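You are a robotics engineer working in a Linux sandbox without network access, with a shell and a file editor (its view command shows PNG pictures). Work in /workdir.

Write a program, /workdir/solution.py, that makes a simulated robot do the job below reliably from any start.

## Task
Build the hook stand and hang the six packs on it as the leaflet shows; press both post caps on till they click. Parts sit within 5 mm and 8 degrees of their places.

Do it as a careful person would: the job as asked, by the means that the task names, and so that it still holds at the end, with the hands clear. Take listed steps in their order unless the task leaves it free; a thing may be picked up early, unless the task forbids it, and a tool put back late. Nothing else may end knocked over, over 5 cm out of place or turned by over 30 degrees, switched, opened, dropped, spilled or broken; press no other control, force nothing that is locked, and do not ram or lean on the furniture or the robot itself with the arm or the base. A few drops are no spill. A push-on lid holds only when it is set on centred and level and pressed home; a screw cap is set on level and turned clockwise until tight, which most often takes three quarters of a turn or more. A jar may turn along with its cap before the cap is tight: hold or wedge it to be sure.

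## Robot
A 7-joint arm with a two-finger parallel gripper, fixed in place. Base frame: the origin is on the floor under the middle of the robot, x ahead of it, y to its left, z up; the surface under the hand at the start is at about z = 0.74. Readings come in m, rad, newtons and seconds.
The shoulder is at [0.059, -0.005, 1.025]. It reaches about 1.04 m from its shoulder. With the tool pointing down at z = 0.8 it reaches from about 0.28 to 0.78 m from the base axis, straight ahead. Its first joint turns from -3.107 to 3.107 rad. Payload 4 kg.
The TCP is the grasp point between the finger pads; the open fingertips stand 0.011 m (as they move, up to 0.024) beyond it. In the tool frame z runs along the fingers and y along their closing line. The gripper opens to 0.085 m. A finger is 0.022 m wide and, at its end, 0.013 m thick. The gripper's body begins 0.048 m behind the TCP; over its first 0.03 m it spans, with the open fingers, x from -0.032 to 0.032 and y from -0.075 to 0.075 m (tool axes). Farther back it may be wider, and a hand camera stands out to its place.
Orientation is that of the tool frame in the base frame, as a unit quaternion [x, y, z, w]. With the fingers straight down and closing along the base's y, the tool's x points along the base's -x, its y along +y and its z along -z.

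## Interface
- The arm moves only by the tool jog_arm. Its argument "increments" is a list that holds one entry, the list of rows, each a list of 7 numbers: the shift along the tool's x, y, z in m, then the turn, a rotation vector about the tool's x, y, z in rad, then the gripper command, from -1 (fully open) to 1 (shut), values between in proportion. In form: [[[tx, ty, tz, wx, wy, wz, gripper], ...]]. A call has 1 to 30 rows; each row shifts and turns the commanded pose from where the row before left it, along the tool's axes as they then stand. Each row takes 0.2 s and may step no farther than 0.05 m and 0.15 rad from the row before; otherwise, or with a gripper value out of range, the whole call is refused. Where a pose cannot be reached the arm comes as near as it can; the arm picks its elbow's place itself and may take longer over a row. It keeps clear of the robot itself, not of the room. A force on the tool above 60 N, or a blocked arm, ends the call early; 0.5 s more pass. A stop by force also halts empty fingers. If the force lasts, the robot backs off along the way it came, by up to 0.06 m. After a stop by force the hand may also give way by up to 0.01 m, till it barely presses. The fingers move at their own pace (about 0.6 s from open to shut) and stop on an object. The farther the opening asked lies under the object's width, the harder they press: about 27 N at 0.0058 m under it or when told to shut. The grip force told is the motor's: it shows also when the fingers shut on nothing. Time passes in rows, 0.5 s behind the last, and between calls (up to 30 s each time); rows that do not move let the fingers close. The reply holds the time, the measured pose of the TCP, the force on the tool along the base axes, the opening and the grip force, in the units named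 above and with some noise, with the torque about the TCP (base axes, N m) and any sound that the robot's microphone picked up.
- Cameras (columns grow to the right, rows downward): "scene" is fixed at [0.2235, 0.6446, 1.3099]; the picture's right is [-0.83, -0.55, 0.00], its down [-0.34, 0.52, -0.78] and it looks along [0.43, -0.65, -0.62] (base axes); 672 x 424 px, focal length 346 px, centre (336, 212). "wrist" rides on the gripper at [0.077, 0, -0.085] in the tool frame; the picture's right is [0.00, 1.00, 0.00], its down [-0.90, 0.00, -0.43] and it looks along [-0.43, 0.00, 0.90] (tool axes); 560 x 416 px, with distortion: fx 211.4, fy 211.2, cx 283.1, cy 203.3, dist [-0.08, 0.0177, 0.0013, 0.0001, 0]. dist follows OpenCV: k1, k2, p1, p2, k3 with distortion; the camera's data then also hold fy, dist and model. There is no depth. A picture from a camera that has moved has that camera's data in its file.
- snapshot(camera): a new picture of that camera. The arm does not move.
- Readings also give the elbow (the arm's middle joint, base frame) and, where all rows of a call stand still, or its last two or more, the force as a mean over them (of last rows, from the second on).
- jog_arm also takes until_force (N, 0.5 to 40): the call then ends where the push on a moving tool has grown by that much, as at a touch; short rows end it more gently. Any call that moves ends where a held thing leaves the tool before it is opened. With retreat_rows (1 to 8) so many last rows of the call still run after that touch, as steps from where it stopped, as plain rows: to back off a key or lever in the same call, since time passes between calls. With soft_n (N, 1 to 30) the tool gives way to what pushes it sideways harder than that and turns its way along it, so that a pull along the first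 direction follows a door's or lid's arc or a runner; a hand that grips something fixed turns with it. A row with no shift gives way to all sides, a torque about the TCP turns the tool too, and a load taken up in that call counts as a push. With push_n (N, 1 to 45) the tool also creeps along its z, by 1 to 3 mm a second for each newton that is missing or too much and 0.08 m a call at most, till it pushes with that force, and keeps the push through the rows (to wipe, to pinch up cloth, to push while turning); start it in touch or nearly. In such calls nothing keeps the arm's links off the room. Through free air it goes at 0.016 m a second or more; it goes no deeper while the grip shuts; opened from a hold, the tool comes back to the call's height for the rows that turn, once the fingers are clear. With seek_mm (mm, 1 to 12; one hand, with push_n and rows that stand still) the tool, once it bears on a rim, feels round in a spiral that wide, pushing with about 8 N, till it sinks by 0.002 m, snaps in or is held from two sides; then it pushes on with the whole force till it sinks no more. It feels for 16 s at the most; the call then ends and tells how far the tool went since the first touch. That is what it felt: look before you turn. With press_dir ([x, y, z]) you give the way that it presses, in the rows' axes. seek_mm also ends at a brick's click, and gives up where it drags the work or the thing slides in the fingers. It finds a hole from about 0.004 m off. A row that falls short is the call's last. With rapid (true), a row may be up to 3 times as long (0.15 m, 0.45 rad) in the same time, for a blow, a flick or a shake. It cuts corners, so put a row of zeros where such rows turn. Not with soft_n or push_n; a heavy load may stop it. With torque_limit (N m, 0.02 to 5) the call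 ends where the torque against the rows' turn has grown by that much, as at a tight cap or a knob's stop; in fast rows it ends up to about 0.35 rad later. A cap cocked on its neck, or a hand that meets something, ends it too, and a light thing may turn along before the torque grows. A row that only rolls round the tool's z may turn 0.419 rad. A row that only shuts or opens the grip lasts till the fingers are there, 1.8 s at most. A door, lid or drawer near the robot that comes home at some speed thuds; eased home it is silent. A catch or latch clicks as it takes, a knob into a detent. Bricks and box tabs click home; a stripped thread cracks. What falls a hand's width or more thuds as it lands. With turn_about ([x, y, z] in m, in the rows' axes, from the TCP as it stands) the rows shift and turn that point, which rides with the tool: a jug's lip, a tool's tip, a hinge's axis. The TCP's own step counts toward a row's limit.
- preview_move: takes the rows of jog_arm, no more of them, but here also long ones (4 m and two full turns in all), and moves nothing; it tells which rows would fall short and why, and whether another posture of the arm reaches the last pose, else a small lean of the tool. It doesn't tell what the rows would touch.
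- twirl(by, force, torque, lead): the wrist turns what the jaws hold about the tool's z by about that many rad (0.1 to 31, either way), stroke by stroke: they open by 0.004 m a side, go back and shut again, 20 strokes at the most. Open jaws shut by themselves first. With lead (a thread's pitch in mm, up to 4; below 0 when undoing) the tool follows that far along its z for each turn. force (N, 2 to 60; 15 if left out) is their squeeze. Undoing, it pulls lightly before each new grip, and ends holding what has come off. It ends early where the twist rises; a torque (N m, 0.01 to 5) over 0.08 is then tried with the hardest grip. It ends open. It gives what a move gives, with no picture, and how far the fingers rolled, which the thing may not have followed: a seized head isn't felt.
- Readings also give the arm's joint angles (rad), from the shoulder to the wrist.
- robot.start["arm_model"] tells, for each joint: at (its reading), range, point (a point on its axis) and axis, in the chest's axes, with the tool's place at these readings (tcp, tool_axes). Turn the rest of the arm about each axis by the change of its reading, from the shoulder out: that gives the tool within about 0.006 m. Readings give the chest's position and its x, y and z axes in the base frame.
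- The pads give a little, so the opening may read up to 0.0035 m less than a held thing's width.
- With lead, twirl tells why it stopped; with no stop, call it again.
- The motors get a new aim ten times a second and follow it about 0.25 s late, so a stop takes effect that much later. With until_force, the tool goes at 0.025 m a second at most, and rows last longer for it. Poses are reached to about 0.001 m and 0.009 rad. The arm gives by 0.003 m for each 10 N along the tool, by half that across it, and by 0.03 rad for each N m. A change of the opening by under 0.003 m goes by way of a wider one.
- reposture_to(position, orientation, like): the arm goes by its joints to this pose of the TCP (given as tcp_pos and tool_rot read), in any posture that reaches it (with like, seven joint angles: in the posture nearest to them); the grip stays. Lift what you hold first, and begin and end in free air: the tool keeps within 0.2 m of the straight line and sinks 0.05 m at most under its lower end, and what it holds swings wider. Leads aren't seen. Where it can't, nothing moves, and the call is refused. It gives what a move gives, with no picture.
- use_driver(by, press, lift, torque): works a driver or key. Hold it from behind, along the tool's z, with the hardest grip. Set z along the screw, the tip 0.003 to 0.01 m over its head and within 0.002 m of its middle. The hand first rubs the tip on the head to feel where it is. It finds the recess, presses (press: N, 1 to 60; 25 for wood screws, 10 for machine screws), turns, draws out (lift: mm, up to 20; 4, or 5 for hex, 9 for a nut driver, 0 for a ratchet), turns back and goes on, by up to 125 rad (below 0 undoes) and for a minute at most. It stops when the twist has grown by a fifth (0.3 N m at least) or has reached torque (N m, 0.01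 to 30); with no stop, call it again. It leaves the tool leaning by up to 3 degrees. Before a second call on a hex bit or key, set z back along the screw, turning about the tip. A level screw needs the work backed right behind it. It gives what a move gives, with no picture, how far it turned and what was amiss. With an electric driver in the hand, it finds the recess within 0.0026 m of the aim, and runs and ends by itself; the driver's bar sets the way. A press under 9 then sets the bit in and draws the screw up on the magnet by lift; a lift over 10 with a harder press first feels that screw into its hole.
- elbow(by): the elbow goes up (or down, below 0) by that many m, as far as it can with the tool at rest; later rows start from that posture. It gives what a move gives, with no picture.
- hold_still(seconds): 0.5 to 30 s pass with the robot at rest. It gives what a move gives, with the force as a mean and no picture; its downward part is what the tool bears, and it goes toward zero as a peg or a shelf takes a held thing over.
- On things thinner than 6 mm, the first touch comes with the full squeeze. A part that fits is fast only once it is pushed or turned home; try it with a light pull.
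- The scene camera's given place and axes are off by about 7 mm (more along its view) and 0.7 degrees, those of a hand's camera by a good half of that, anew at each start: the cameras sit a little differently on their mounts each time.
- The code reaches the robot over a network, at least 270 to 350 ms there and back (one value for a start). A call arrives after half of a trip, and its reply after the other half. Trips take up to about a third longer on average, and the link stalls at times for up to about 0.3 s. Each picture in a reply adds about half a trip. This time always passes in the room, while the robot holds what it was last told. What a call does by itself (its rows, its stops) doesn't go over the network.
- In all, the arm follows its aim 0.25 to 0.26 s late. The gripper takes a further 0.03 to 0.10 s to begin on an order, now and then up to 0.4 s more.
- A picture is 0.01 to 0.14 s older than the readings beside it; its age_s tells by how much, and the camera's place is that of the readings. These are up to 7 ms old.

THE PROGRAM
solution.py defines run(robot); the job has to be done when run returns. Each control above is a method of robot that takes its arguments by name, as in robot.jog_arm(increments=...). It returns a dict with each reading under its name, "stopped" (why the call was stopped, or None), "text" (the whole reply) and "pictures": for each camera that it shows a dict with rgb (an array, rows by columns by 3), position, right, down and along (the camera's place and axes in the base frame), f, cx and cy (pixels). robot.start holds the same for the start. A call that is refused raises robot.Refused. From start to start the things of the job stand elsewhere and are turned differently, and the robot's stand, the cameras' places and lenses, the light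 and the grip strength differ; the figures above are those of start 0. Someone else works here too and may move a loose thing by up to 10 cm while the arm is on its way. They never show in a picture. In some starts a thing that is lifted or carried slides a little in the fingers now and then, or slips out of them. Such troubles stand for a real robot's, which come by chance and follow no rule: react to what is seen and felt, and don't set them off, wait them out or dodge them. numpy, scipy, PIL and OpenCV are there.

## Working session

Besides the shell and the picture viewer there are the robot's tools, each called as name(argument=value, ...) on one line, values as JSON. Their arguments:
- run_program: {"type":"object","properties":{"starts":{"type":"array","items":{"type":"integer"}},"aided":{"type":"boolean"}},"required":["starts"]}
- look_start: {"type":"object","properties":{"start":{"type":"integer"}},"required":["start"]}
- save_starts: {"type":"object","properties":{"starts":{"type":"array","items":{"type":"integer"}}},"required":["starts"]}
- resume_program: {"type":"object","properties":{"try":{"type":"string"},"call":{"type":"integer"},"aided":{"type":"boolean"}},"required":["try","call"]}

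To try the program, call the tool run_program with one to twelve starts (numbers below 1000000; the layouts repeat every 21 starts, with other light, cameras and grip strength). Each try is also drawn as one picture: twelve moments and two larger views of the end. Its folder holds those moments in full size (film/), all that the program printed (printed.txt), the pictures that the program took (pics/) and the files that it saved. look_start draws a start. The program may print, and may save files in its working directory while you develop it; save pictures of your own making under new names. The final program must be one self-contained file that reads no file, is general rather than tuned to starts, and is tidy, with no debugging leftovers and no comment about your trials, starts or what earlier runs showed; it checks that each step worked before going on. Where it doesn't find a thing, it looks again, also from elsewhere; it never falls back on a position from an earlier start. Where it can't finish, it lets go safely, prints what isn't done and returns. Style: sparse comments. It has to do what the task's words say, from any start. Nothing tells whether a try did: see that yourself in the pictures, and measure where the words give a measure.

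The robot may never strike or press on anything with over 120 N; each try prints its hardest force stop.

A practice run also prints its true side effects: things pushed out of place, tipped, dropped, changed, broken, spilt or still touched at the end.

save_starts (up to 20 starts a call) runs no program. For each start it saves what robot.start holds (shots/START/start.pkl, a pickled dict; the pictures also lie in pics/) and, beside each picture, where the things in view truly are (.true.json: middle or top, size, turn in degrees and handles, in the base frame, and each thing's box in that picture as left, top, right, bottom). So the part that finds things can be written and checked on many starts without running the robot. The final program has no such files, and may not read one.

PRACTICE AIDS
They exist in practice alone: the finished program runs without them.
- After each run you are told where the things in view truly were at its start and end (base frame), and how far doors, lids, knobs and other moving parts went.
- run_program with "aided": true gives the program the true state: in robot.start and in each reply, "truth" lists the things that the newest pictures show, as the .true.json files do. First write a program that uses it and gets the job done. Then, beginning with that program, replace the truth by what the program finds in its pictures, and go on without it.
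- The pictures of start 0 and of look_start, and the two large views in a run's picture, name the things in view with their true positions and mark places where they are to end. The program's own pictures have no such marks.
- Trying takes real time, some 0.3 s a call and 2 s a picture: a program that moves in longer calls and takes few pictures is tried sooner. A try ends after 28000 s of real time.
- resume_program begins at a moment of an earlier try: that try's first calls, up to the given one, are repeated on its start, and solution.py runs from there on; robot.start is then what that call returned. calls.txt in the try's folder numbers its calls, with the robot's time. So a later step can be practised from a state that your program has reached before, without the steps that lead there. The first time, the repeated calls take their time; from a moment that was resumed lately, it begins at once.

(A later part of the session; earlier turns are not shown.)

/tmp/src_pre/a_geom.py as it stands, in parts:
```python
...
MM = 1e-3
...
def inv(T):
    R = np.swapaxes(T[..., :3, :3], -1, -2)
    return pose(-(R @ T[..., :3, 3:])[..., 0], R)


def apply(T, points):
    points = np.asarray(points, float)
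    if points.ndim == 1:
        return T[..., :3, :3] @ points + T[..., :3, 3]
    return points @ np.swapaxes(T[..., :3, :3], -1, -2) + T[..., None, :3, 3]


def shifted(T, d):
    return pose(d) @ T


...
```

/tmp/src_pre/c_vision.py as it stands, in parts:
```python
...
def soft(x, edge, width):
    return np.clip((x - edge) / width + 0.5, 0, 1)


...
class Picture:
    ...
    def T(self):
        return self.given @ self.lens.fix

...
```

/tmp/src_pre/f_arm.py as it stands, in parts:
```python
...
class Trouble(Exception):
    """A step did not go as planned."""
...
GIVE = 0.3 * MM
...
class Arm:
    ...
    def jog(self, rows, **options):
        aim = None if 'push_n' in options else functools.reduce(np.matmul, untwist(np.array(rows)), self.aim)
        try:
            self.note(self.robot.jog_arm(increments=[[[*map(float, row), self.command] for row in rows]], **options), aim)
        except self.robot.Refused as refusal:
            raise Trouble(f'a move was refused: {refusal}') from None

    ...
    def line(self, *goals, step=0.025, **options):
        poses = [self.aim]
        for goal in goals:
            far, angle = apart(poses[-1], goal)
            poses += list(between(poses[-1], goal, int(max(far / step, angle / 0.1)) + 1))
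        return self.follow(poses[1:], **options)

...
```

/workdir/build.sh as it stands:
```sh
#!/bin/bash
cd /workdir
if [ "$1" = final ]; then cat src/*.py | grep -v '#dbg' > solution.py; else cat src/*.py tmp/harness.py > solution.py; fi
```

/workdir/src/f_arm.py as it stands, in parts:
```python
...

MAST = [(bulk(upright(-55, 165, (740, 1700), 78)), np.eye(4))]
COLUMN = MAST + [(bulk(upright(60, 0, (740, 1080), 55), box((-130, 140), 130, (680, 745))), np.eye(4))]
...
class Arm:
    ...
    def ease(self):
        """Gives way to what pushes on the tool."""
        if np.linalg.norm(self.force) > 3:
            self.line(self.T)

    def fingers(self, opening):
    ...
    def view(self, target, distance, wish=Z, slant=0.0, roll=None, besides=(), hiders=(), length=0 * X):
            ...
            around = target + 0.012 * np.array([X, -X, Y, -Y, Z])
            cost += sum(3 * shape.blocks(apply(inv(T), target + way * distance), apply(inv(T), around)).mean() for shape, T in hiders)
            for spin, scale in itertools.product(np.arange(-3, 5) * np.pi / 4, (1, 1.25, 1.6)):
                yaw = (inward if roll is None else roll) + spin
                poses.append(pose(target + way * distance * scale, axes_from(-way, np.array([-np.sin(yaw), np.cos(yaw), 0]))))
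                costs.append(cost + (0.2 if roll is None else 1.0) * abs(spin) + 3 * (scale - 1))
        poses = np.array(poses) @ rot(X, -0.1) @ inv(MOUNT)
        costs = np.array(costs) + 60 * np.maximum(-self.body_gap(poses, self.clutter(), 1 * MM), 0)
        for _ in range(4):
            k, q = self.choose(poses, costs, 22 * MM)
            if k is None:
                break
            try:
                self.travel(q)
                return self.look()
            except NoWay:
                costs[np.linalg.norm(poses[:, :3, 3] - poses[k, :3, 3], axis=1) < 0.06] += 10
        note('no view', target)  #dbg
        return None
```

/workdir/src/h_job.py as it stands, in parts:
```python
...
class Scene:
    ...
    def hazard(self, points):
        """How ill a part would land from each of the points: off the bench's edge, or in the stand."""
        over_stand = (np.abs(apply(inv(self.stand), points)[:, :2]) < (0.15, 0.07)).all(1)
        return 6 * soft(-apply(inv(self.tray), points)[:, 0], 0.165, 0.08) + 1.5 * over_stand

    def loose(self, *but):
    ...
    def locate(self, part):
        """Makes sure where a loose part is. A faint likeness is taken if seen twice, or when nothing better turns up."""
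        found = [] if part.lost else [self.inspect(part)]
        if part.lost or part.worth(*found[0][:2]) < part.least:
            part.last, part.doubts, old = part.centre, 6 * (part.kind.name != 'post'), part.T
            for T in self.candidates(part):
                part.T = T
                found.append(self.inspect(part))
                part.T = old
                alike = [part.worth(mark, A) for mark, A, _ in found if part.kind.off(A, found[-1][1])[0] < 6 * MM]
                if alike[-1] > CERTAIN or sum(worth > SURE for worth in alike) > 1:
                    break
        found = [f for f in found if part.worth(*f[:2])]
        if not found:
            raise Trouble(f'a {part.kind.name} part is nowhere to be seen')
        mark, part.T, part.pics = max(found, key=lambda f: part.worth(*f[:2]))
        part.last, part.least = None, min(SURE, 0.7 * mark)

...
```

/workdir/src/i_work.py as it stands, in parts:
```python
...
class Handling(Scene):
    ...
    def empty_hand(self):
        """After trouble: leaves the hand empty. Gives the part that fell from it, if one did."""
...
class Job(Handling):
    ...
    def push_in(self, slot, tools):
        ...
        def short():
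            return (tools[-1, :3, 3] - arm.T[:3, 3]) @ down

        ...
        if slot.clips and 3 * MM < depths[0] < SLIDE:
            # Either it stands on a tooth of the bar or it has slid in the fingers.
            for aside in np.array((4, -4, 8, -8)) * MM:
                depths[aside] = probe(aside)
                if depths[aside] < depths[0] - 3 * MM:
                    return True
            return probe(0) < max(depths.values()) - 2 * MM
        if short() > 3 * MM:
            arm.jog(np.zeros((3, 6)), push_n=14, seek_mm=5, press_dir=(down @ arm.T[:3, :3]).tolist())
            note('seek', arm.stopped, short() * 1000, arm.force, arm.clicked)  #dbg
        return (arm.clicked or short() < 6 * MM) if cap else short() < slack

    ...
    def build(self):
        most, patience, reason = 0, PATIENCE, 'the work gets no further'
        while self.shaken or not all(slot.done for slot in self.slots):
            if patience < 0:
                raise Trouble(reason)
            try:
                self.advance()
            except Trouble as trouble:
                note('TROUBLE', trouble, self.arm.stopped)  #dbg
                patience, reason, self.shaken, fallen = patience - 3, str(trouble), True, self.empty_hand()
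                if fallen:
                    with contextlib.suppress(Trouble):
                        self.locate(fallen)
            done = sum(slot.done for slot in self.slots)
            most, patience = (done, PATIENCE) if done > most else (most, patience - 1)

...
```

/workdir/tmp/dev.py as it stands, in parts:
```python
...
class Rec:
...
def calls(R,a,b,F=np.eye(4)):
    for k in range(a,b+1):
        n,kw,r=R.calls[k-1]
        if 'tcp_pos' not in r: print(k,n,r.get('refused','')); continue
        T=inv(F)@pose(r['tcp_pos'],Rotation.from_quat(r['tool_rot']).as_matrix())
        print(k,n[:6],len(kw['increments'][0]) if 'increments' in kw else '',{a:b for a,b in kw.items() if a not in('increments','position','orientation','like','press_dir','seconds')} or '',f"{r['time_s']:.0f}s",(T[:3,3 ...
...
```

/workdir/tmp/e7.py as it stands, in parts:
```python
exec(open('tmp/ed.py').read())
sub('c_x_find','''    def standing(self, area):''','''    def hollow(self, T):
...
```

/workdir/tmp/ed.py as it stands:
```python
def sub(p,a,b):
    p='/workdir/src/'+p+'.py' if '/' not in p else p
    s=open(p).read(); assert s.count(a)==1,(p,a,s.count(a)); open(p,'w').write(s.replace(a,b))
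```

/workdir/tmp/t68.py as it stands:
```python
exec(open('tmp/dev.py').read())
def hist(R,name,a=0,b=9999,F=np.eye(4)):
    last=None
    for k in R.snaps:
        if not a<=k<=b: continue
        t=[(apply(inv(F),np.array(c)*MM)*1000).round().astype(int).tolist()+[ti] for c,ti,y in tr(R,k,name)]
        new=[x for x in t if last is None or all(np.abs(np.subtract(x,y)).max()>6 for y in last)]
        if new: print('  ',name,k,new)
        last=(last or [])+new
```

```bash
cd /workdir; grep -h -B3 " seek " runs/01[4-8]*/log.txt | grep -c seek; for f in runs/01[4-8]*/log.txt; do grep -H " seek " $f | cut -c6-130 | head -3; done | head -40; cat > tmp/t92.py <<'E'
exec(open('tmp/t68.py').read())
R=Rec('018_start130'); calls(R,435,442); calls(R,505,511); print(R.calls[436][2]['text'][:600])
E
python3 tmp/t92.py
```

```text
53
014_start111/log.txt:744 1789s c253 w35 seek None 4.88 [1.2 -1.4 8.2] False 
014_start113/log.txt:122 335s c94 w9 seek stopped in row 3: it sank and bears again, or is held from two sides; the commanded
014_start113/log.txt:132 366s c94 w10 seek None 23.44 [-1.1 -4.5 8.2] False 
014_start113/log.txt:140 395s c95 w10 seek None 23.46 [1.6 -4.1 7.2] False 
015_start111/log.txt:275 646s c62 w11 seek None 10.40 [2.0 -1.7 8.0] False 
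015_start111/log.txt:283 675s c62 w11 seek None 10.30 [-0.1 -1.1 8.8] False 
015_start111/log.txt:291 705s c62 w12 seek None 10.47 [-0.5 0.4 8.9] False 
015_start116/log.txt:320 737s c62 w12 seek stopped in row 3: it sank and bears again, or is held from two sides; the commande
015_start118/log.txt:289 655s c62 w11 seek None 19.61 [0.4 1.1 8.6] False 
015_start118/log.txt:297 684s c62 w12 seek None 19.31 [-0.7 -1.4 7.8] False 
015_start118/log.txt:305 714s c62 w13 seek None 18.37 [0.5 0.7 9.0] False 
016_start118/log.txt:112 284s c46 w5 seek None 32.81 [-2.0 -1.1 6.7] False 
016_start118/log.txt:122 315s c46 w6 seek None 32.10 [0.1 2.7 9.4] False 
016_start118/log.txt:130 344s c46 w6 seek None 30.74 [-0.7 -3.8 6.6] False 
017_start108/log.txt:216 524s c65 w9 seek None 34.69 [-0.1 -0.8 6.7] False 
017_start108/log.txt:323 759s c93 w12 seek stopped in row 3: it sank and bears again, or is held from two sides; the commande
017_start124/log.txt:256 602s c89 w10 seek None 3.84 [-2.1 -4.7 6.7] False 
017_start125/log.txt:863 1956s c172 w28 seek None -0.48 [-2.5 -6.0 8.0] False 
018_start130/log.txt:437 1070s c177 w16 seek None 7.48 [7.4 -3.5 6.6] False 
018_start130/log.txt:506 1222s c185 w18 seek None 3.24 [-3.4 -4.9 7.4] False 
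018_start134/log.txt:292 701s c90 w11 seek None 13.29 [-1.4 -0.9 7.9] False 
018_start134/log.txt:302 730s c90 w12 seek None 13.17 [-1.1 0.3 7.7] False 
018_start134/log.txt:310 757s c90 w12 seek None 13.20 [0.8 -0.3 8.1] False 
018_start143/log.txt:320 739s c104 w12 seek None 13.99 [-0.4 -3.0 8.2] False 
018_start143/log.txt:329 767s c105 w13 seek None 13.85 [-0.3 -1.7 7.0] False 
018_start143/log.txt:337 794s c105 w13 seek None 13.82 [0.8 0.8 7.8] False 
435 jog_ar 2  1047s [570.4  -3.1 989. ] z [ 0.  0. -1.] x [1. 0. 0.] F [0.5, 0.0, -1.1] op 15.5  
436 jog_ar 30 {'until_force': 10} 1053s [570.   -2.5 907.4] z [ 0.01 -0.   -1.  ] x [1.   0.   0.01] F [0.7, -1.5, 0.0] op 15.5 stopped in row 24: the force on the tool 
437 jog_ar 3 {'push_n': 14, 'seek_mm': 5} 1070s [564.7  -2.4 906.6] z [ 0.03 -0.   -1.  ] x [1.   0.03 0.03] F [7.4, -3.5, 6.6] op 15.5  
438 jog_ar 1  1072s [565.2  -2.3 906.6] z [ 0.02 -0.   -1.  ] x [1.   0.03 0.02] F [5.9, -2.1, 3.9] op 15.5  
439 jog_ar 1  1074s [565.8  -2.4 906.3] z [ 0.02 -0.   -1.  ] x [1.   0.03 0.02] F [1.0, -0.2, 0.6] op 25.5  
440 jog_ar 3 {'until_force': 8} 1076s [561.8  -1.5 927. ] z [-0.  0. -1.] x [ 1.    0.03 -0.  ] F [0.1, 0.5, 0.2] op 25.5  
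441 jog_ar 2  1077s [559.5  -0.8 958.4] z [-0.03  0.01 -1.  ] x [ 1.    0.03 -0.03] F [-0.5, -0.9, -0.9] op 25.5  
442 jog_ar 1  1078s [559.6  -0.7 958.4] z [-0.03  0.01 -1.  ] x [ 1.    0.03 -0.03] F [-0.3, -0.1, 0.8] op 84.7  
505 jog_ar 18 {'until_force': 10} 1204s [569.8 124.7 934.4] z [ 0.  0. -1.] x [0. 1. 0.] F [0.1, -0.6, 0.0] op 6.0 stopped in row 17: the force on the tool 
506 jog_ar 3 {'push_n': 14, 'seek_mm': 5} 1222s [572.1 129.3 934.4] z [-0.01  0.01 -1.  ] x [0.   1.   0.01] F [-3.4, -4.9, 7.4] op 6.0  
507 jog_ar 1  1223s [571.8 129.3 934.5] z [-0.    0.01 -1.  ] x [0.   1.   0.01] F [-0.8, -3.7, 4.3] op 6.0  
508 jog_ar 1  1225s [571.7 129.1 934.5] z [-0.    0.01 -1.  ] x [0.   1.   0.01] F [0.2, -0.1, 0.3] op 16.2  
509 jog_ar 3 {'until_force': 8} 1227s [571.7 130.5 957.9] z [-0.    0.01 -1.  ] x [0.   1.   0.01] F [-0.1, 0.3, 0.5] op 16.2  
510 jog_ar 2  1229s [571.4 131.3 991. ] z [-0.    0.01 -1.  ] x [0.   1.   0.01] F [-0.5, 0.0, -0.3] op 16.2  
511 jog_ar 1  1230s [571.1 131.2 990.8] z [-0.    0.01 -1.  ] x [0.   1.   0.01] F [0.7, 0.5, -0.3] op 85.5  
time_s: 1070.4
tcp_pos: [0.5647, -0.0024, 0.9066]
tool_rot: [1.0, 0.015, 0.013, 0.002]
contact_force: [7.4, -3.5, 6.6]
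mean force: [-0.06, -0.61, 6.9]
ft_torque: [-0.23, -0.2, 0.04]
opening: 0.0155
finger_force: 42.6
joint angles: [-0.012, 0.572, -0.01, 1.543, 0.009, 1.002, 0.028]
elbow: [0.2905, -0.0102, 1.378]
joints allow a turn about the tool's z of: [4.014, -3.84]
the tool went since the first touch: [-0.005, -0.0001, -0.0009]
chest position: [0.0001, -0.0001, 1.0247]
chest axes: [[1.0, 0.0, -0.0001], [0.0, 1.0, 0.0001], [0.0001, -0.0001, 1.0]]
```

```bash
cd /workdir; export OMP_NUM_THREADS=1 OPENBLAS_NUM_THREADS=1; cat > tmp/e8.py <<'E'
exec(open('tmp/ed.py').read())
sub('f_arm','''        if np.linalg.norm(self.force) > 3:
            self.line(self.T)
''','''        for _ in range(4):
            if np.linalg.norm(self.force) > 3:
                self.line(shifted(self.aim, self.force * GIVE))
''')
sub('f_arm','''MAST = [''','''class Missing(Trouble):
    """A search of the whole bench has not found the thing."""


MAST = [''')
sub('h_job','''raise Trouble(f'a {part.kind.name} part is nowhere to be seen')''','''raise Missing(f'a {part.kind.name} part is nowhere to be seen')''')
sub('i_work','''                patience, reason, self.shaken, fallen = patience - 3, str(trouble), True, self.empty_hand()
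''','''                patience -= 12 if isinstance(trouble, Missing) else 3
                reason, self.shaken, fallen = str(trouble), True, self.empty_hand()
''')
sub('i_work','''            arm.jog(np.zeros((3, 6)), push_n=14, seek_mm=5, press_dir=(down @ arm.T[:3, :3]).tolist())
''','''            before, stuck = arm.T, short()
            arm.jog(np.zeros((3, 6)), push_n=14, seek_mm=5, press_dir=(down @ arm.T[:3, :3]).tolist())
            if short() > stuck - 1.5 * MM:
                arm.line(before)
''')
sub('h_job','''        """How ill a part would land from each of the points: off the bench's edge, or in the stand."""
        over_stand = (np.abs(apply(inv(self.stand), points)[:, :2]) < (0.15, 0.07)).all(1)
        return 6 * soft(-apply(inv(self.tray), points)[:, 0], 0.165, 0.08) + 1.5 * over_stand
''','''        """How ill a part would land from each of the points: off the bench's edge, or in the stand."""
        over_stand = (np.abs(apply(inv(self.stand), points)[:, :2]) < (0.15, 0.07)).all(1)
        return 6 * soft(-apply(inv(self.tray), points)[:, :2], (0.15, 0.725), 0.11).max(1) + 1.5 * over_stand
''')
E
python3 tmp/e8.py; (timeout 550 python3 tmp/t65.py 2 post cap > tmp/o1.txt 2>&1 &) ; timeout 550 python3 tmp/t65.py 2 bar hook > tmp/o2.txt 2>&1; sleep 5; cat tmp/o1.txt tmp/o2.txt | cut -c1-220
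```

```text
bar 21 / 22 19 [('ba29', 18), ('ba29 >lie ba29', 3)]
    120 0.73 0 [0.19, -0.42] -84 m for the hand
hook 22 / 22 76 [('ho13 >lie ho13 >up ho13', 6), ('ho13', 4), ('ho13 >up ho13', 4), ('ho5 >lie ho13 >up ho13', 3), ('ho13 >lie ho13', 2), ('ho13 tip >lie ho13 >lie ho13 >up ho13', 1)]
```

```bash
cd /workdir; sleep 100; cat tmp/o1.txt | cut -c1-260; pgrep -f t65
```

```text
1753
1756
```

```bash
cd /workdir; while pgrep -f t65.py >/dev/null; do sleep 5; done; cat tmp/o1.txt | cut -c1-260
```

```text
post 22 / 22 114 [('po16', 18), ('po16 >up po16', 3), ('si4 >up po16', 1)]
cap 22 / 22 166 [('ca22 >lie ca22', 13), ('ca22', 8), ('bl50 >up ca22 >lie ca22', 1)]
```

```bash
cd /workdir; mkdir -p tmp/src_bak11; cp src/* tmp/src_bak11/; ./build.sh; python3 -c "import ast;ast.parse(open('solution.py').read())"; cat tmp/t52.py; cat tmp/lr.sh
```

```text
import sys,re,glob
for f in sorted(glob.glob(f'runs/{sys.argv[1]}_*/log.txt')):
    print('==',f.split('/')[1]); step=''
    for l in open(f):
        l=re.sub(r' c\d+ w\d+','',l.strip())
        if ' --- ' in l: step=l.split('--- ')[1]
        if len(sys.argv)>2 and sys.argv[2] in step: break
        m=re.search(r'<err (.*?),(.*?),(.*?) t(\d+)/(\d+)',l)
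        big=m and (sum(float(x)**2 for x in m.groups()[:3])>3.5**2 or abs(int(m[4])-int(m[5]))>7)
        if 'TROUBLE' in l or '!!' in l or 'Error' in l or 'no view' in l or ' seek ' in l or 'anew' in l or 'blocked' in l or ' move ' in l or big and ('in hand' in l or ' pick ' in l or ' sight ' in l): print(' ',step[-10:],'|',re.sub(r'stopped in row','ROW',l)[:140])
#!/bin/bash
# lr.sh run a b [width]
awk -v a=$2 -v b=$3 '($1+0>=a && $1+0<=b) || ($1+0==0 && p) {print; p=1; next} {p=0}' /workdir/runs/$1/log.txt | sed 's/stopped in row \([0-9]*\): the force on the tool changed[^[]*/STOP\1 /; s/ c[0-9]* w[0-9]*//; s/\(\.[0-9]\)[0-9][0-9]\([] ]\)/\1\2/g' | cut -c1-${4:-150}
```

run_program(starts=[147,148,149,150,151,152,153,154,155,156,157,158], aided=true)

```text
start 147: the program ran to its end; ended at 1936 s after 899 calls; force stops 0; side effects: none; picture: runs/019_start147/film.png
truly, at the start (base frame, m): hook stand base middle [0.509, 0.039, 0.763], turned 177.0 degrees; notched bar middle [0.465, -0.153, 0.763], turned -1.0 degrees; stand post middle [0.502, -0.286, 0.845], turned -91.0 degrees; stand post middle [0.582, -0.288, 0.845], turned -91.0 degrees; display hook middle [0.726, 0.488, 0.758], turned 107.0 degrees; rim block pack middle [0.685, 0.266, 0.78], turned 92.0 degrees; rim block pack middle [0.418, 0.171, 0.789], turned 119.0 degrees; display hook middle [0.495, 0.479, 0.765], turned -158.0 degrees; drain powder pack middle [0.559, 0.205, 0.789], turned 77.0 degrees; drain powder pack middle [0.496, 0.189, 0.789], turned -137.0 degrees; display hook middle [0.534, 0.321, 0.766], turned -112.0 degrees; camphor tablet pack middle [0.349, 0.203, 0.789], turned 110.0 degrees; camphor tablet pack middle [0.76, 0.315, 0.789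], turned -140.0 degrees; header sign middle [0.463, -0.218, 0.801], turned -1.0 degrees; post cap middle [0.614, -0.306, 0.758], turned 6.0 degrees; post cap middle [0.385, -0.079, 0.75], turned 172.0 degrees
truly, at the end (base frame, m): hook stand base middle [0.509, 0.039, 0.763], turned 177.0 degrees; notched bar middle [0.508, 0.004, 0.912], turned -3.0 degrees; stand post middle [0.38, 0.008, 0.845], turned -95.0 degrees; stand post middle [0.636, -0.005, 0.845], turned -75.0 degrees; display hook middle [0.431, 0.056, 0.916], turned 177.0 degrees; rim block pack middle [0.591, 0.065, 0.863], turned -2.0 degrees; rim block pack middle [0.59, 0.031, 0.865], turned 176.0 degrees; display hook middle [0.59, 0.048, 0.916], turned 177.0 degrees; drain powder pack middle [0.512, 0.067, 0.863], turned -2.0 degrees; drain powder pack middle [0.51, 0.033, 0.865], turned 178.0 degrees; display hook middle [0.512, 0.052, 0.916], turned 177.0 degrees; camphor tablet pack middle [0.43, 0.038, 0.865], turned 177.0 degrees; camphor tablet pack middle [0.432, 0.071, 0.863], turned 177.0 degrees; header sign middle [0.509, 0.006, 0.948], turned -3.0 degrees; post cap middle [0.636, -0.002, 0.941], turned 50.0 degrees; post cap middle [0.381, 0.011, 0.941], turned 177.0 degrees

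start 148: the program ran to its end; ended at 2910 s after 1132 calls; force stops 0; side effects: none; picture: runs/019_start148/film.png
truly, at the start (base frame, m): hook stand base middle [0.52, 0.111, 0.763], turned -93.0 degrees; notched bar middle [0.494, -0.103, 0.763], turned -3.0 degrees; stand post middle [0.526, -0.237, 0.845], turned -93.0 degrees; stand post middle [0.606, -0.242, 0.845], turned -93.0 degrees; display hook middle [0.271, 0.396, 0.746], turned -99.0 degrees; rim block pack middle [0.452, 0.296, 0.789], turned 180.0 degrees; rim block pack middle [0.461, 0.47, 0.797], turned 96.0 degrees; display hook middle [0.631, 0.268, 0.761], turned -176.0 degrees; drain powder pack middle [0.33, 0.086, 0.789], turned -111.0 degrees; drain powder pack middle [0.333, 0.195, 0.789], turned 154.0 degrees; display hook middle [0.635, 0.554, 0.761], turned 110.0 degrees; camphor tablet pack middle [0.419, 0.576, 0.789], turned -24.0 degrees; camphor tablet pack middle [0.306, 0.556, 0.789], turned 80.0 degrees; header sign middle [0.49, -0.168, 0.801], turned -3.0 degrees; post cap middle [0.39, 0.019, 0.75], turned 179.0 degrees; post cap middle [0.347, -0.32, 0.75], turned 168.0 degrees
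truly, at the end (base frame, m): hook stand base middle [0.52, 0.111, 0.763], turned -93.0 degrees; notched bar middle [0.494, -0.103, 0.763], turned -3.0 degrees; stand post middle [0.459, -0.115, 0.756], turned 88.0 degrees; stand post middle [0.566, 0.237, 0.845], turned -46.0 degrees; display hook middle [0.271, 0.396, 0.746], turned -99.0 degrees; rim block pack middle [0.452, 0.296, 0.789], turned 180.0 degrees; rim block pack middle [0.461, 0.47, 0.797], turned 96.0 degrees; display hook middle [0.631, 0.268, 0.761], turned -176.0 degrees; drain powder pack middle [0.33, 0.086, 0.789], turned -111.0 degrees; drain powder pack middle [0.333, 0.195, 0.789], turned 154.0 degrees; display hook middle [0.635, 0.554, 0.761], turned 110.0 degrees; camphor tablet pack middle [0.419, 0.576, 0.789], turned -24.0 degrees; header sign middle [0.49, -0.168, 0.801], turned -3.0 degrees; post cap middle [0.39, 0.019, 0.75], turned 179.0 degrees; post cap middle [0.347, -0.32, 0.75], turned 168.0 degrees; yellow tray middle [0.63, -0.502, 0.752], turned -90.0 degrees
  File "solution.py", line 2476, in call
    if time.time()-_T0>_LIMIT*60: raise RuntimeError('wall clock')
                                  ^^^^^^^^^^^^^^^^^^^^^^^^^^^^^^^^
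RuntimeError: wall clock

start 149: the program ran to its end; ended at 2542 s after 1058 calls; force stops 0; side effects: none; picture: runs/019_start149/film.png
truly, at the start (base frame, m): hook stand base middle [0.55, 0.07, 0.763], turned -95.0 degrees; notched bar middle [0.307, -0.247, 0.755], turned -87.0 degrees; stand post middle [0.525, -0.277, 0.845], turned -90.0 degrees; stand post middle [0.605, -0.277, 0.845], turned -90.0 degrees; display hook middle [0.398, 0.357, 0.772], turned -139.0 degrees; rim block pack middle [0.355, 0.02, 0.789], turned 73.0 degrees; rim block pack middle [0.4, 0.486, 0.797], turned -90.0 degrees; display hook middle [0.706, 0.402, 0.746], turned 132.0 degrees; drain powder pack middle [0.327, 0.112, 0.789], turned 132.0 degrees; drain powder pack middle [0.315, 0.251, 0.789], turned 147.0 degrees; display hook middle [0.48, 0.331, 0.766], turned -174.0 degrees; camphor tablet pack middle [0.308, 0.415, 0.789], turned -85.0 degrees; camphor tablet pack middle [0.396, 0.191, 0.789], turned 78.0 degrees; header sign middle [0.485, -0.21, 0.801], turned 0.0 degrees; post cap middle [0.672, -0.334, 0.75], turned -31.0 degrees; post cap middle [0.528, -0.358, 0.75], turned 116.0 degrees
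truly, at the end (base frame, m): hook stand base middle [0.55, 0.07, 0.763], turned -95.0 degrees; notched bar middle [0.307, -0.247, 0.755], turned -87.0 degrees; stand post middle [0.491, -0.223, 0.839], turned -55.0 degrees; stand post middle [0.602, 0.193, 0.845], turned -65.0 degrees; display hook middle [0.398, 0.357, 0.772], turned -139.0 degrees; rim block pack middle [0.355, 0.02, 0.789], turned 73.0 degrees; rim block pack middle [0.4, 0.486, 0.797], turned -90.0 degrees; display hook middle [0.706, 0.402, 0.746], turned 132.0 degrees; drain powder pack middle [0.327, 0.112, 0.789], turned 132.0 degrees; display hook middle [0.48, 0.331, 0.766], turned -174.0 degrees; camphor tablet pack middle [0.308, 0.415, 0.789], turned -85.0 degrees; camphor tablet pack middle [0.396, 0.191, 0.789], turned 78.0 degrees; header sign middle [0.485, -0.208, 0.802], turned 0.0 degrees; post cap middle [0.672, -0.334, 0.75], turned -31.0 degrees; pack board middle [0.485, 0.377, 0.764], turned -90.0 degrees; shelf divider middle [0.51, 0.597, 0.775], turned 0.0 degrees
solution.py:712: RuntimeWarning: invalid value encountered in divide
  return score / whole
cover >= cover.max() - 0.12]), key=lambda f: f[1])]
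             ~~~^^^^^^^^^^^^^^^^^^^^^^^^^^^^^^^^^^^^^^^^^^^^^^^^^^^^^^^^^^^^^^^^^^^^^^^^^^^^^^^^^^^^^^
ValueError: max() iterable argument is empty

start 150: the program ran to its end; ended at 2022 s after 965 calls; force stops 0; side effects: none; picture: runs/019_start150/film.png
truly, at the start (base frame, m): hook stand base middle [0.412, 0.436, 0.763], turned -41.0 degrees; notched bar middle [0.742, 0.158, 0.755], turned 47.0 degrees; stand post middle [0.638, 0.175, 0.845], turned -45.0 degrees; stand post middle [0.694, 0.232, 0.845], turned -45.0 degrees; display hook middle [0.276, 0.799, 0.758], turned 68.0 degrees; rim block pack middle [0.317, 0.66, 0.797], turned 131.0 degrees; rim block pack middle [0.123, 0.603, 0.797], turned 136.0 degrees; display hook middle [0.18, 0.651, 0.766], turned -141.0 degrees; drain powder pack middle [0.291, 0.301, 0.789], turned 31.0 degrees; drain powder pack middle [0.198, 0.545, 0.797], turned -32.0 degrees; display hook middle [0.24, 0.367, 0.758], turned 35.0 degrees; camphor tablet pack middle [0.033, 0.675, 0.794], turned 143.0 degrees; camphor tablet pack middle [0.301, 0.526, 0.759], turned -148.0 degrees; header sign middle [0.562, 0.194, 0.801], turned 45.0 degrees; post cap middle [0.429, 0.076, 0.75], turned 11.0 degrees; post cap middle [0.383, 0.298, 0.75], turned 37.0 degrees
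truly, at the end (base frame, m): hook stand base middle [0.412, 0.436, 0.763], turned -41.0 degrees; notched bar middle [0.436, 0.463, 0.912], turned 139.0 degrees; stand post middle [0.534, 0.38, 0.845], turned -28.0 degrees; stand post middle [0.342, 0.549, 0.845], turned 10.0 degrees; display hook middle [0.465, 0.374, 0.916], turned -41.0 degrees; rim block pack middle [0.356, 0.493, 0.865], turned 139.0 degrees; rim block pack middle [0.334, 0.468, 0.863], turned 139.0 degrees; display hook middle [0.345, 0.48, 0.916], turned -41.0 degrees; drain powder pack middle [0.395, 0.415, 0.863], turned -41.0 degrees; drain powder pack middle [0.418, 0.441, 0.865], turned -41.0 degrees; display hook middle [0.405, 0.427, 0.916], turned -41.0 degrees; camphor tablet pack middle [0.477, 0.387, 0.865], turned -41.0 degrees; camphor tablet pack middle [0.456, 0.364, 0.863], turned -41.0 degrees; header sign middle [0.434, 0.462, 0.948], turned 139.0 degrees; post cap middle [0.533, 0.379, 0.941], turned -86.0 degrees; post cap middle [0.34, 0.547, 0.941], turned 72.0 degrees

start 151: the program ran to its end; ended at 1818 s after 841 calls; force stops 0; side effects: none; picture: runs/019_start151/film.png
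truly, at the start (base frame, m): hook stand base middle [0.53, 0.125, 0.763], turned -90.0 degrees; notched bar middle [0.494, -0.101, 0.763], turned 1.0 degrees; stand post middle [0.536, -0.232, 0.845], turned -89.0 degrees; stand post middle [0.616, -0.232, 0.845], turned -89.0 degrees; display hook middle [0.521, 0.355, 0.766], turned -99.0 degrees; rim block pack middle [0.479, 0.54, 0.797], turned 32.0 degrees; rim block pack middle [0.633, 0.541, 0.797], turned -99.0 degrees; display hook middle [0.461, 0.449, 0.766], turned 175.0 degrees; drain powder pack middle [0.305, 0.357, 0.794], turned -180.0 degrees; drain powder pack middle [0.741, 0.43, 0.789], turned -88.0 degrees; display hook middle [0.627, 0.177, 0.758], turned 0.0 degrees; camphor tablet pack middle [0.364, 0.241, 0.789], turned 17.0 degrees; camphor tablet pack middle [0.343, 0.574, 0.789], turned 176.0 degrees; header sign middle [0.495, -0.166, 0.801], turned 1.0 degrees; post cap middle [0.389, 0.117, 0.75], turned 109.0 degrees; post cap middle [0.418, -0.012, 0.75], turned 9.0 degrees
truly, at the end (base frame, m): hook stand base middle [0.53, 0.125, 0.763], turned -90.0 degrees; notched bar middle [0.564, 0.125, 0.912], turned 90.0 degrees; stand post middle [0.567, 0.253, 0.845], turned 1.0 degrees; stand post middle [0.567, -0.003, 0.845], turned -90.0 degrees; display hook middle [0.516, 0.204, 0.916], turned -90.0 degrees; rim block pack middle [0.534, 0.204, 0.865], turned -90.0 degrees; rim block pack middle [0.501, 0.204, 0.862], turned -91.0 degrees; display hook middle [0.516, 0.045, 0.916], turned -90.0 degrees; drain powder pack middle [0.5, 0.126, 0.862], turned 90.0 degrees; drain powder pack middle [0.535, 0.126, 0.865], turned -90.0 degrees; display hook middle [0.516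, 0.126, 0.916], turned -90.0 degrees; camphor tablet pack middle [0.501, 0.045, 0.862], turned -90.0 degrees; camphor tablet pack middle [0.534, 0.045, 0.865], turned 90.0 degrees; header sign middle [0.561, 0.125, 0.948], turned 90.0 degrees; post cap middle [0.563, -0.003, 0.941], turned 74.0 degrees; post cap middle [0.563, 0.253, 0.941], turned 113.0 degrees

start 152: the program ran to its end; ended at 1324 s after 564 calls; force stops 0; side effects: none; picture: runs/019_start152/film.png
truly, at the start (base frame, m): hook stand base middle [0.328, 0.421, 0.763], turned -137.0 degrees; notched bar middle [0.461, 0.368, 0.755], turned 51.0 degrees; stand post middle [0.631, 0.218, 0.845], turned -51.0 degrees; stand post middle [0.693, 0.269, 0.845], turned -51.0 degrees; display hook middle [0.132, 0.865, 0.758], turned 135.0 degrees; rim block pack middle [0.192, 0.499, 0.789], turned -144.0 degrees; rim block pack middle [0.179, 0.636, 0.797], turned -6.0 degrees; display hook middle [0.467, 0.587, 0.758], turned 76.0 degrees; drain powder pack middle [0.244, 0.552, 0.789], turned 28.0 degrees; drain powder pack middle [0.324, 0.864, 0.789], turned 106.0 degrees; display hook middle [0.109, 0.702, 0.766], turned 27.0 degrees; camphor tablet pack middle [0.127, 0.465, 0.789], turned 25.0 degrees; camphor tablet pack middle [0.212, 0.69, 0.797], turned -61.0 degrees; header sign middle [0.558, 0.245, 0.801], turned 39.0 degrees; post cap middle [0.634, 0.4, 0.758], turned 164.0 degrees; post cap middle [0.491, 0.28, 0.758], turned -10.0 degrees
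truly, at the end (base frame, m): hook stand base middle [0.328, 0.421, 0.763], turned -137.0 degrees; notched bar middle [0.355, 0.393, 0.912], turned 43.0 degrees; stand post middle [0.448, 0.481, 0.845], turned -49.0 degrees; stand post middle [0.263, 0.304, 0.845], turned -34.0 degrees; display hook middle [0.149, 0.91, 0.75], turned 167.0 degrees; rim block pack middle [0.192, 0.499, 0.789], turned -144.0 degrees; rim block pack middle [0.179, 0.636, 0.797], turned -6.0 degrees; display hook middle [0.381, 0.482, 0.919], turned -137.0 degrees; drain powder pack middle [0.244, 0.552, 0.789], turned 28.0 degrees; drain powder pack middle [0.324, 0.864, 0.789], turned 106.0 degrees; display hook middle [0.323, 0.428, 0.919], turned -137.0 degrees; camphor tablet pack middle [0.127, 0.465, 0.789], turned 25.0 degrees; camphor tablet pack middle [0.212, 0.69, 0.797], turned -60.0 degrees; header sign middle [0.558, 0.245, 0.801], turned 39.0 degrees; post cap middle [0.263, 0.304, 0.941], turned -121.0 degrees; post cap middle [0.448, 0.481, 0.941], turned 27.0 degrees
Stopped: there is no room for the hand. Not done: a hook, the rear blue pack, the rear orange pack, the rear green pack, the front blue pack, the front orange pack, the front green pack, the header sign

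start 153: the program ran to its end; ended at 2846 s after 1245 calls; force stops 0; side effects: none; picture: runs/019_start153/film.png
truly, at the start (base frame, m): hook stand base middle [0.377, 0.461, 0.763], turned -46.0 degrees; notched bar middle [0.481, 0.276, 0.763], turned 45.0 degrees; stand post middle [0.602, 0.211, 0.845], turned -45.0 degrees; stand post middle [0.659, 0.267, 0.845], turned -45.0 degrees; display hook middle [0.101, 0.739, 0.766], turned 91.0 degrees; rim block pack middle [0.235, 0.617, 0.797], turned -101.0 degrees; rim block pack middle [0.192, 0.685, 0.797], turned -68.0 degrees; display hook middle [0.202, 0.816, 0.75], turned -56.0 degrees; drain powder pack middle [0.271, 0.29, 0.789], turned 129.0 degrees; drain powder pack middle [0.261, 0.391, 0.789], turned 88.0 degrees; display hook middle [0.54, 0.461, 0.758], turned 57.0 degrees; camphor tablet pack middle [0.163, 0.363, 0.789], turned 53.0 degrees; camphor tablet pack middle [0.12, 0.433, 0.789], turned 14.0 degrees; header sign middle [0.527, 0.23, 0.801], turned 45.0 degrees; post cap middle [0.626, 0.109, 0.75], turned -13.0 degrees; post cap middle [0.46, 0.021, 0.75], turned -128.0 degrees
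truly, at the end (base frame, m): hook stand base middle [0.377, 0.461, 0.763], turned -46.0 degrees; notched bar middle [0.405, 0.488, 0.912], turned 134.0 degrees; stand post middle [0.495, 0.397, 0.845], turned -12.0 degrees; stand post middle [0.316, 0.58, 0.845], turned 31.0 degrees; display hook middle [0.316, 0.511, 0.918], turned -46.0 degrees; rim block pack middle [0.235, 0.617, 0.797], turned -101.0 degrees; rim block pack middle [0.192, 0.685, 0.797], turned -68.0 degrees; display hook middle [0.202, 0.816, 0.75], turned -56.0 degrees; drain powder pack middle [0.271, 0.29, 0.789], turned 129.0 degrees; drain powder pack middle [0.261, 0.391, 0.789], turned 88.0 degrees; display hook middle [0.371, 0.455, 0.918], turned -46.0 degrees; camphor tablet pack middle [0.163, 0.363, 0.789], turned 53.0 degrees; camphor tablet pack middle [0.12, 0.433, 0.789], turned 14.0 degrees; header sign middle [0.527, 0.23, 0.801], turned 45.0 degrees; post cap middle [0.316, 0.58, 0.941], turned 48.0 degrees; post cap middle [0.495, 0.397, 0.941], turned -121.0 degrees
  File "solution.py", line 2476, in call
    if time.time()-_T0>_LIMIT*60: raise RuntimeError('wall clock')
                                  ^^^^^^^^^^^^^^^^^^^^^^^^^^^^^^^^
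RuntimeError: wall clock

start 154: the program ran to its end; ended at 2470 s after 1125 calls; force stops 0; side effects: none; picture: runs/019_start154/film.png
truly, at the start (base frame, m): hook stand base middle [0.388, -0.265, 0.763], turned -133.0 degrees; notched bar middle [0.205, -0.41, 0.763], turned -45.0 degrees; stand post middle [0.14, -0.532, 0.845], turned -135.0 degrees; stand post middle [0.196, -0.588, 0.845], turned -135.0 degrees; display hook middle [0.547, -0.069, 0.766], turned 124.0 degrees; rim block pack middle [0.323, -0.03, 0.789], turned 89.0 degrees; rim block pack middle [0.478, 0.129, 0.789], turned 6.0 degrees; display hook middle [0.769, -0.096, 0.758], turned -39.0 degrees; drain powder pack middle [0.17, -0.183, 0.789], turned 118.0 degrees; drain powder pack middle [0.578, 0.17, 0.789], turned 110.0 degrees; display hook middle [0.599, -0.126, 0.766], turned 114.0 degrees; camphor tablet pack middle [0.339, -0.109, 0.789], turned 50.0 degrees; camphor tablet pack middle [0.58, -0.254, 0.793], turned 63.0 degrees; header sign middle [0.159, -0.456, 0.801], turned -45.0 degrees; post cap middle [-0.03, -0.442, 0.75], turned 86.0 degrees; post cap middle [0.133, -0.241, 0.75], turned 71.0 degrees
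truly, at the end (base frame, m): hook stand base middle [0.388, -0.265, 0.763], turned -133.0 degrees; notched bar middle [0.414, -0.289, 0.912], turned 47.0 degrees; stand post middle [0.503, -0.197, 0.845], turned -28.0 degrees; stand post middle [0.329, -0.384, 0.845], turned -134.0 degrees; display hook middle [0.434, -0.197, 0.916], turned -133.0 degrees; rim block pack middle [0.424, -0.188, 0.863], turned -133.0 degrees; rim block pack middle [0.448, -0.211, 0.865], turned -133.0 degrees; display hook middle [0.38, -0.256, 0.916], turned -133.0 degrees; drain powder pack middle [0.368, -0.244, 0.863], turned -133.0 degrees; drain powder pack middle [0.394, -0.269, 0.865], turned 47.0 degrees; display hook middle [0.325, -0.315, 0.916], turned -133.0 degrees; camphor tablet pack middle [0.313, -0.304, 0.863], turned -133.0 degrees; camphor tablet pack middle [0.338, -0.327, 0.865], turned 47.0 degrees; header sign middle [0.413, -0.287, 0.948], turned 47.0 degrees; post cap middle [0.502, -0.195, 0.941], turned 134.0 degrees; post cap middle [0.327, -0.382, 0.941], turned 150.0 degrees

start 155: the program ran to its end; ended at 2889 s after 1208 calls; force stops 0; side effects: none; picture: runs/019_start155/film.png
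truly, at the start (base frame, m): hook stand base middle [0.44, 0.121, 0.763], turned -67.0 degrees; notched bar middle [0.435, -0.095, 0.763], turned 0.0 degrees; stand post middle [0.475, -0.227, 0.845], turned -90.0 degrees; stand post middle [0.555, -0.227, 0.845], turned -90.0 degrees; display hook middle [0.592, 0.471, 0.765], turned 8.0 degrees; rim block pack middle [0.237, 0.207, 0.789], turned 97.0 degrees; rim block pack middle [0.687, 0.4, 0.789], turned 56.0 degrees; display hook middle [0.616, 0.163, 0.758], turned 5.0 degrees; drain powder pack middle [0.544, 0.538, 0.797], turned -90.0 degrees; drain powder pack middle [0.426, 0.433, 0.797], turned -69.0 degrees; display hook middle [0.401, 0.564, 0.758], turned -93.0 degrees; camphor tablet pack middle [0.475, 0.345, 0.797], turned 71.0 degrees; camphor tablet pack middle [0.28, 0.132, 0.789], turned -98.0 degrees; header sign middle [0.435, -0.16, 0.801], turned 0.0 degrees; post cap middle [0.255, 0.006, 0.75], turned -48.0 degrees; post cap middle [0.345, -0.316, 0.75], turned 113.0 degrees
truly, at the end (base frame, m): hook stand base middle [0.44, 0.121, 0.763], turned -67.0 degrees; notched bar middle [0.435, -0.095, 0.763], turned 0.0 degrees; stand post middle [0.426, 0.255, 0.845], turned -83.0 degrees; stand post middle [0.427, -0.175, 0.756], turned 91.0 degrees; display hook middle [0.592, 0.471, 0.765], turned 8.0 degrees; rim block pack middle [0.237, 0.207, 0.789], turned 97.0 degrees; rim block pack middle [0.687, 0.4, 0.789], turned 56.0 degrees; display hook middle [0.616, 0.163, 0.758], turned 5.0 degrees; drain powder pack middle [0.534, 0.248, 0.789], turned 0.0 degrees; drain powder pack middle [0.426, 0.433, 0.797], turned -69.0 degrees; camphor tablet pack middle [0.475, 0.345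, 0.797], turned 71.0 degrees; camphor tablet pack middle [0.28, 0.132, 0.789], turned -98.0 degrees; header sign middle [0.435, -0.159, 0.801], turned 0.0 degrees; post cap middle [0.255, 0.006, 0.75], turned -48.0 degrees; post cap middle [0.345, -0.316, 0.75], turned 113.0 degrees; post board middle [0.435, -0.164, 0.757], turned -90.0 degrees
  File "solution.py", line 2476, in call
    if time.time()-_T0>_LIMIT*60: raise RuntimeError('wall clock')
                                  ^^^^^^^^^^^^^^^^^^^^^^^^^^^^^^^^
RuntimeError: wall clock

start 156: the program ran to its end; ended at 1645 s after 791 calls; force stops 0; side effects: none; picture: runs/019_start156/film.png
truly, at the start (base frame, m): hook stand base middle [0.548, 0.154, 0.763], turned -91.0 degrees; notched bar middle [0.383, 0.149, 0.755], turned -110.0 degrees; stand post middle [0.511, -0.18, 0.845], turned -91.0 degrees; stand post middle [0.591, -0.182, 0.845], turned -91.0 degrees; display hook middle [0.685, 0.482, 0.758], turned -11.0 degrees; rim block pack middle [0.324, 0.331, 0.789], turned -99.0 degrees; rim block pack middle [0.539, 0.52, 0.797], turned 178.0 degrees; display hook middle [0.677, 0.634, 0.758], turned 164.0 degrees; drain powder pack middle [0.314, 0.631, 0.789], turned 132.0 degrees; drain powder pack middle [0.469, 0.471, 0.797], turned -48.0 degrees; display hook middle [0.571, 0.434, 0.766], turned 149.0 degrees; camphor tablet pack middle [0.391, 0.557, 0.797], turned -96.0 degrees; camphor tablet pack middle [0.29, 0.487, 0.789], turned 82.0 degrees; header sign middle [0.472, -0.112, 0.801], turned -1.0 degrees; post cap middle [0.735, -0.084, 0.75], turned -75.0 degrees; post cap middle [0.465, -0.172, 0.758], turned -21.0 degrees
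truly, at the end (base frame, m): hook stand base middle [0.548, 0.154, 0.763], turned -91.0 degrees; notched bar middle [0.584, 0.154, 0.912], turned -92.0 degrees; stand post middle [0.583, 0.026, 0.845], turned -57.0 degrees; stand post middle [0.589, 0.282, 0.845], turned -45.0 degrees; display hook middle [0.536, 0.156, 0.916], turned -92.0 degrees; rim block pack middle [0.523, 0.236, 0.863], turned -91.0 degrees; rim block pack middle [0.555, 0.235, 0.865], turned 89.0 degrees; display hook middle [0.534, 0.074, 0.916], turned -92.0 degrees; drain powder pack middle [0.556, 0.155, 0.865], turned 89.0 degrees; drain powder pack middle [0.522, 0.156, 0.863], turned -92.0 degrees; display hook middle [0.538, 0.236, 0.916], turned -92.0 degrees; camphor tablet pack middle [0.551, 0.074, 0.865], turned -91.0 degrees; camphor tablet pack middle [0.518, 0.075, 0.863], turned 88.0 degrees; header sign middle [0.581, 0.154, 0.948], turned 88.0 degrees; post cap middle [0.587, 0.282, 0.941], turned -38.0 degrees; post cap middle [0.58, 0.026, 0.941], turned 5.0 degrees

start 157: the program ran to its end; ended at 1714 s after 795 calls; force stops 0; side effects: none; picture: runs/019_start157/film.png
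truly, at the start (base frame, m): hook stand base middle [0.457, 0.009, 0.763], turned 95.0 degrees; notched bar middle [0.535, -0.195, 0.763], turned 0.0 degrees; stand post middle [0.575, -0.327, 0.845], turned -90.0 degrees; stand post middle [0.655, -0.327, 0.845], turned -90.0 degrees; display hook middle [0.434, 0.268, 0.761], turned -68.0 degrees; rim block pack middle [0.531, 0.374, 0.797], turned -97.0 degrees; rim block pack middle [0.646, 0.158, 0.789], turned 70.0 degrees; display hook middle [0.58, 0.319, 0.766], turned -1.0 degrees; drain powder pack middle [0.637, 0.02, 0.789], turned 113.0 degrees; drain powder pack middle [0.337, 0.303, 0.789], turned 96.0 degrees; display hook middle [0.739, 0.313, 0.758], turned -5.0 degrees; camphor tablet pack middle [0.56, 0.23, 0.797], turned 126.0 degrees; camphor tablet pack middle [0.355, 0.502, 0.789], turned -72.0 degrees; header sign middle [0.535, -0.26, 0.801], turned 0.0 degrees; post cap middle [0.651, -0.09, 0.75], turned -172.0 degrees; post cap middle [0.471, -0.401, 0.75], turned -148.0 degrees
truly, at the end (base frame, m): hook stand base middle [0.457, 0.009, 0.763], turned 95.0 degrees; notched bar middle [0.422, 0.005, 0.912], turned 95.0 degrees; stand post middle [0.431, -0.122, 0.845], turned -117.0 degrees; stand post middle [0.409, 0.133, 0.845], turned -3.0 degrees; display hook middle [0.47, 0.01, 0.916], turned 95.0 degrees; rim block pack middle [0.458, -0.072, 0.865], turned -85.0 degrees; rim block pack middle [0.491, -0.068, 0.863], turned 97.0 degrees; display hook middle [0.477, -0.07, 0.916], turned 95.0 degrees; drain powder pack middle [0.453, 0.008, 0.865], turned 95.0 degrees; drain powder pack middle [0.485, 0.011, 0.863], turned 95.0 degrees; display hook middle [0.463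, 0.09, 0.916], turned 95.0 degrees; camphor tablet pack middle [0.445, 0.088, 0.865], turned 95.0 degrees; camphor tablet pack middle [0.478, 0.092, 0.863], turned -85.0 degrees; header sign middle [0.424, 0.006, 0.948], turned 95.0 degrees; post cap middle [0.434, -0.122, 0.941], turned 142.0 degrees; post cap middle [0.411, 0.133, 0.941], turned -101.0 degrees

start 158: the program ran to its end; ended at 2790 s after 1205 calls; force stops 0; side effects: none; picture: runs/019_start158/film.png
truly, at the start (base frame, m): hook stand base middle [0.605, 0.129, 0.763], turned -93.0 degrees; notched bar middle [0.559, -0.1, 0.763], turned -4.0 degrees; stand post middle [0.589, -0.235, 0.845], turned -94.0 degrees; stand post middle [0.669, -0.241, 0.845], turned -94.0 degrees; display hook middle [0.748, 0.54, 0.758], turned 75.0 degrees; rim block pack middle [0.466, 0.197, 0.789], turned -109.0 degrees; rim block pack middle [0.715, 0.346, 0.794], turned 3.0 degrees; display hook middle [0.713, 0.44, 0.762], turned -138.0 degrees; drain powder pack middle [0.627, 0.396, 0.797], turned 110.0 degrees; drain powder pack middle [0.351, 0.436, 0.789], turned 96.0 degrees; display hook middle [0.591, 0.477, 0.766], turned 71.0 degrees; camphor tablet pack middle [0.724, 0.615, 0.789], turned 24.0 degrees; camphor tablet pack middle [0.409, 0.176, 0.789], turned 99.0 degrees; header sign middle [0.554, -0.165, 0.801], turned -4.0 degrees; post cap middle [0.378, 0.087, 0.75], turned 20.0 degrees; post cap middle [0.436, -0.322, 0.75], turned 16.0 degrees
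truly, at the end (base frame, m): hook stand base middle [0.605, 0.129, 0.763], turned -93.0 degrees; notched bar middle [0.644, 0.127, 0.912], turned 87.0 degrees; stand post middle [0.652, 0.255, 0.845], turned 169.0 degrees; stand post middle [0.638, -0.001, 0.845], turned -47.0 degrees; display hook middle [0.597, 0.131, 0.918], turned -93.0 degrees; rim block pack middle [0.466, 0.197, 0.789], turned -109.0 degrees; rim block pack middle [0.714, 0.346, 0.794], turned 3.0 degrees; display hook middle [0.592, 0.051, 0.918], turned -93.0 degrees; drain powder pack middle [0.626, 0.397, 0.797], turned 110.0 degrees; drain powder pack middle [0.351, 0.436, 0.789], turned 96.0 degrees; display hook middle [0.601, 0.211, 0.918], turned -93.0 degrees; camphor tablet pack middle [0.724, 0.615, 0.789], turned 24.0 degrees; camphor tablet pack middle [0.409, 0.176, 0.789], turned 99.0 degrees; header sign middle [0.554, -0.165, 0.801], turned -4.0 degrees; post cap middle [0.638, -0.001, 0.941], turned -5.0 degrees; post cap middle [0.652, 0.255, 0.941], turned 143.0 degrees
  File "solution.py", line 2476, in call
    if time.time()-_T0>_LIMIT*60: raise RuntimeError('wall clock')
                                  ^^^^^^^^^^^^^^^^^^^^^^^^^^^^^^^^
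RuntimeError: wall clock
```

```bash
cd /workdir; for n in 148 149 152 153 155 158; do echo "== $n"; grep -E "STAGED|TROUBLE|Error" runs/019_start$n/log.txt | sed 's/stopped in row.*//; s/ c[0-9]* w/ w/' | cut -c1-90 | head -14; done; for n in 147 150 151 154 156 157; do echo "== $n $(grep -c STAGED runs/019_start$n/log.txt) staged, $(grep -c 'left the fingers' runs/019_start$n/log.txt) left"; done
```

```text
== 148
72 181s w4 STAGED post [98.0 -543.4 317.1] 
73 186s w4 TROUBLE the part left the fingers None 
110 317s w6 TROUBLE there is no room for the hand None 
134 400s w8 TROUBLE there is no room for the hand None 
186 536s w11 TROUBLE there is no room for the hand None 
389 1054s w24 TROUBLE the part has moved None 
652 1683s w35 TROUBLE there is no room for the hand None 
1047 2710s w48 TROUBLE the fingers did not get hold of the part None 
    if time.time()-_T0>_LIMIT*60: raise RuntimeError('wall clock')
RuntimeError: wall clock
== 149
107 259s w5 STAGED post [23.8 -644.9 241.3] 
108 263s w5 TROUBLE the part left the fingers None 
349 817s w16 TROUBLE the fingers did not get hold of the part None 
371 876s w21 TROUBLE the fingers did not get hold of the part None 
687 1643s w34 TROUBLE the part has moved None 
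1024 2477s w46 TROUBLE the fingers did not get hold of the part None 
ValueError: max() iterable argument is empty
== 152
289 628s w12 STAGED hook [62.1 106.0 142.5] 
290 632s w12 TROUBLE the part left the fingers None 
378 848s w21 TROUBLE there is no room for the hand None 
400 908s w22 TROUBLE there is no room for the hand None 
422 966s w23 TROUBLE there is no room for the hand None 
445 1023s w24 TROUBLE there is no room for the hand None 
467 1082s w25 TROUBLE there is no room for the hand None 
489 1142s w25 TROUBLE there is no room for the hand None 
512 1198s w26 TROUBLE there is no room for the hand None 
534 1257s w27 TROUBLE there is no room for the hand None 
557 1314s w28 TROUBLE there is no room for the hand None 
== 153
375 823s w17 TROUBLE there is no room for the hand None 
399 870s w18 TROUBLE there is no room for the hand None 
574 1274s w28 TROUBLE the part has moved None 
599 1323s w29 TROUBLE there is no room for the hand None 
728 1607s w34 TROUBLE there is no room for the hand None 
900 1999s w41 TROUBLE there is no room for the hand None 
    if time.time()-_T0>_LIMIT*60: raise RuntimeError('wall clock')
RuntimeError: wall clock
== 155
296 730s w13 TROUBLE the part left the fingers the held thing left the tool; the commanded
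323 789s w14 STAGED post [-7.8 -642.1 107.9] 
324 794s w14 TROUBLE the part left the fingers None 
349 842s w16 TROUBLE there is no room for the hand None 
357 869s w17 TROUBLE there is no room for the hand None 
409 989s w23 TROUBLE there is no room for the hand None 
    if time.time()-_T0>_LIMIT*60: raise RuntimeError('wall clock')
RuntimeError: wall clock
== 158
83 196s w4 STAGED post [73.1 -670.9 333.3] 
84 202s w4 TROUBLE the part left the fingers None 
711 1742s w37 TROUBLE the part cannot be put there as it is held None 
888 2120s w44 STAGED cap [-12.5 -386.7 290.9] 
889 2127s w44 TROUBLE the part left the fingers None 
1003 2379s w46 STAGED hook [16.7 63.5 125.2] 
1004 2384s w46 TROUBLE the part left the fingers None 
1128 2652s w49 TROUBLE the part is not held as it should be None 
    if time.time()-_T0>_LIMIT*60: raise RuntimeError('wall clock')
RuntimeError: wall clock
== 147 2 staged, 3 left
== 150 1 staged, 2 left
== 151 2 staged, 2 left
== 154 4 staged, 4 left
== 156 2 staged, 2 left
== 157 2 staged, 2 left
```

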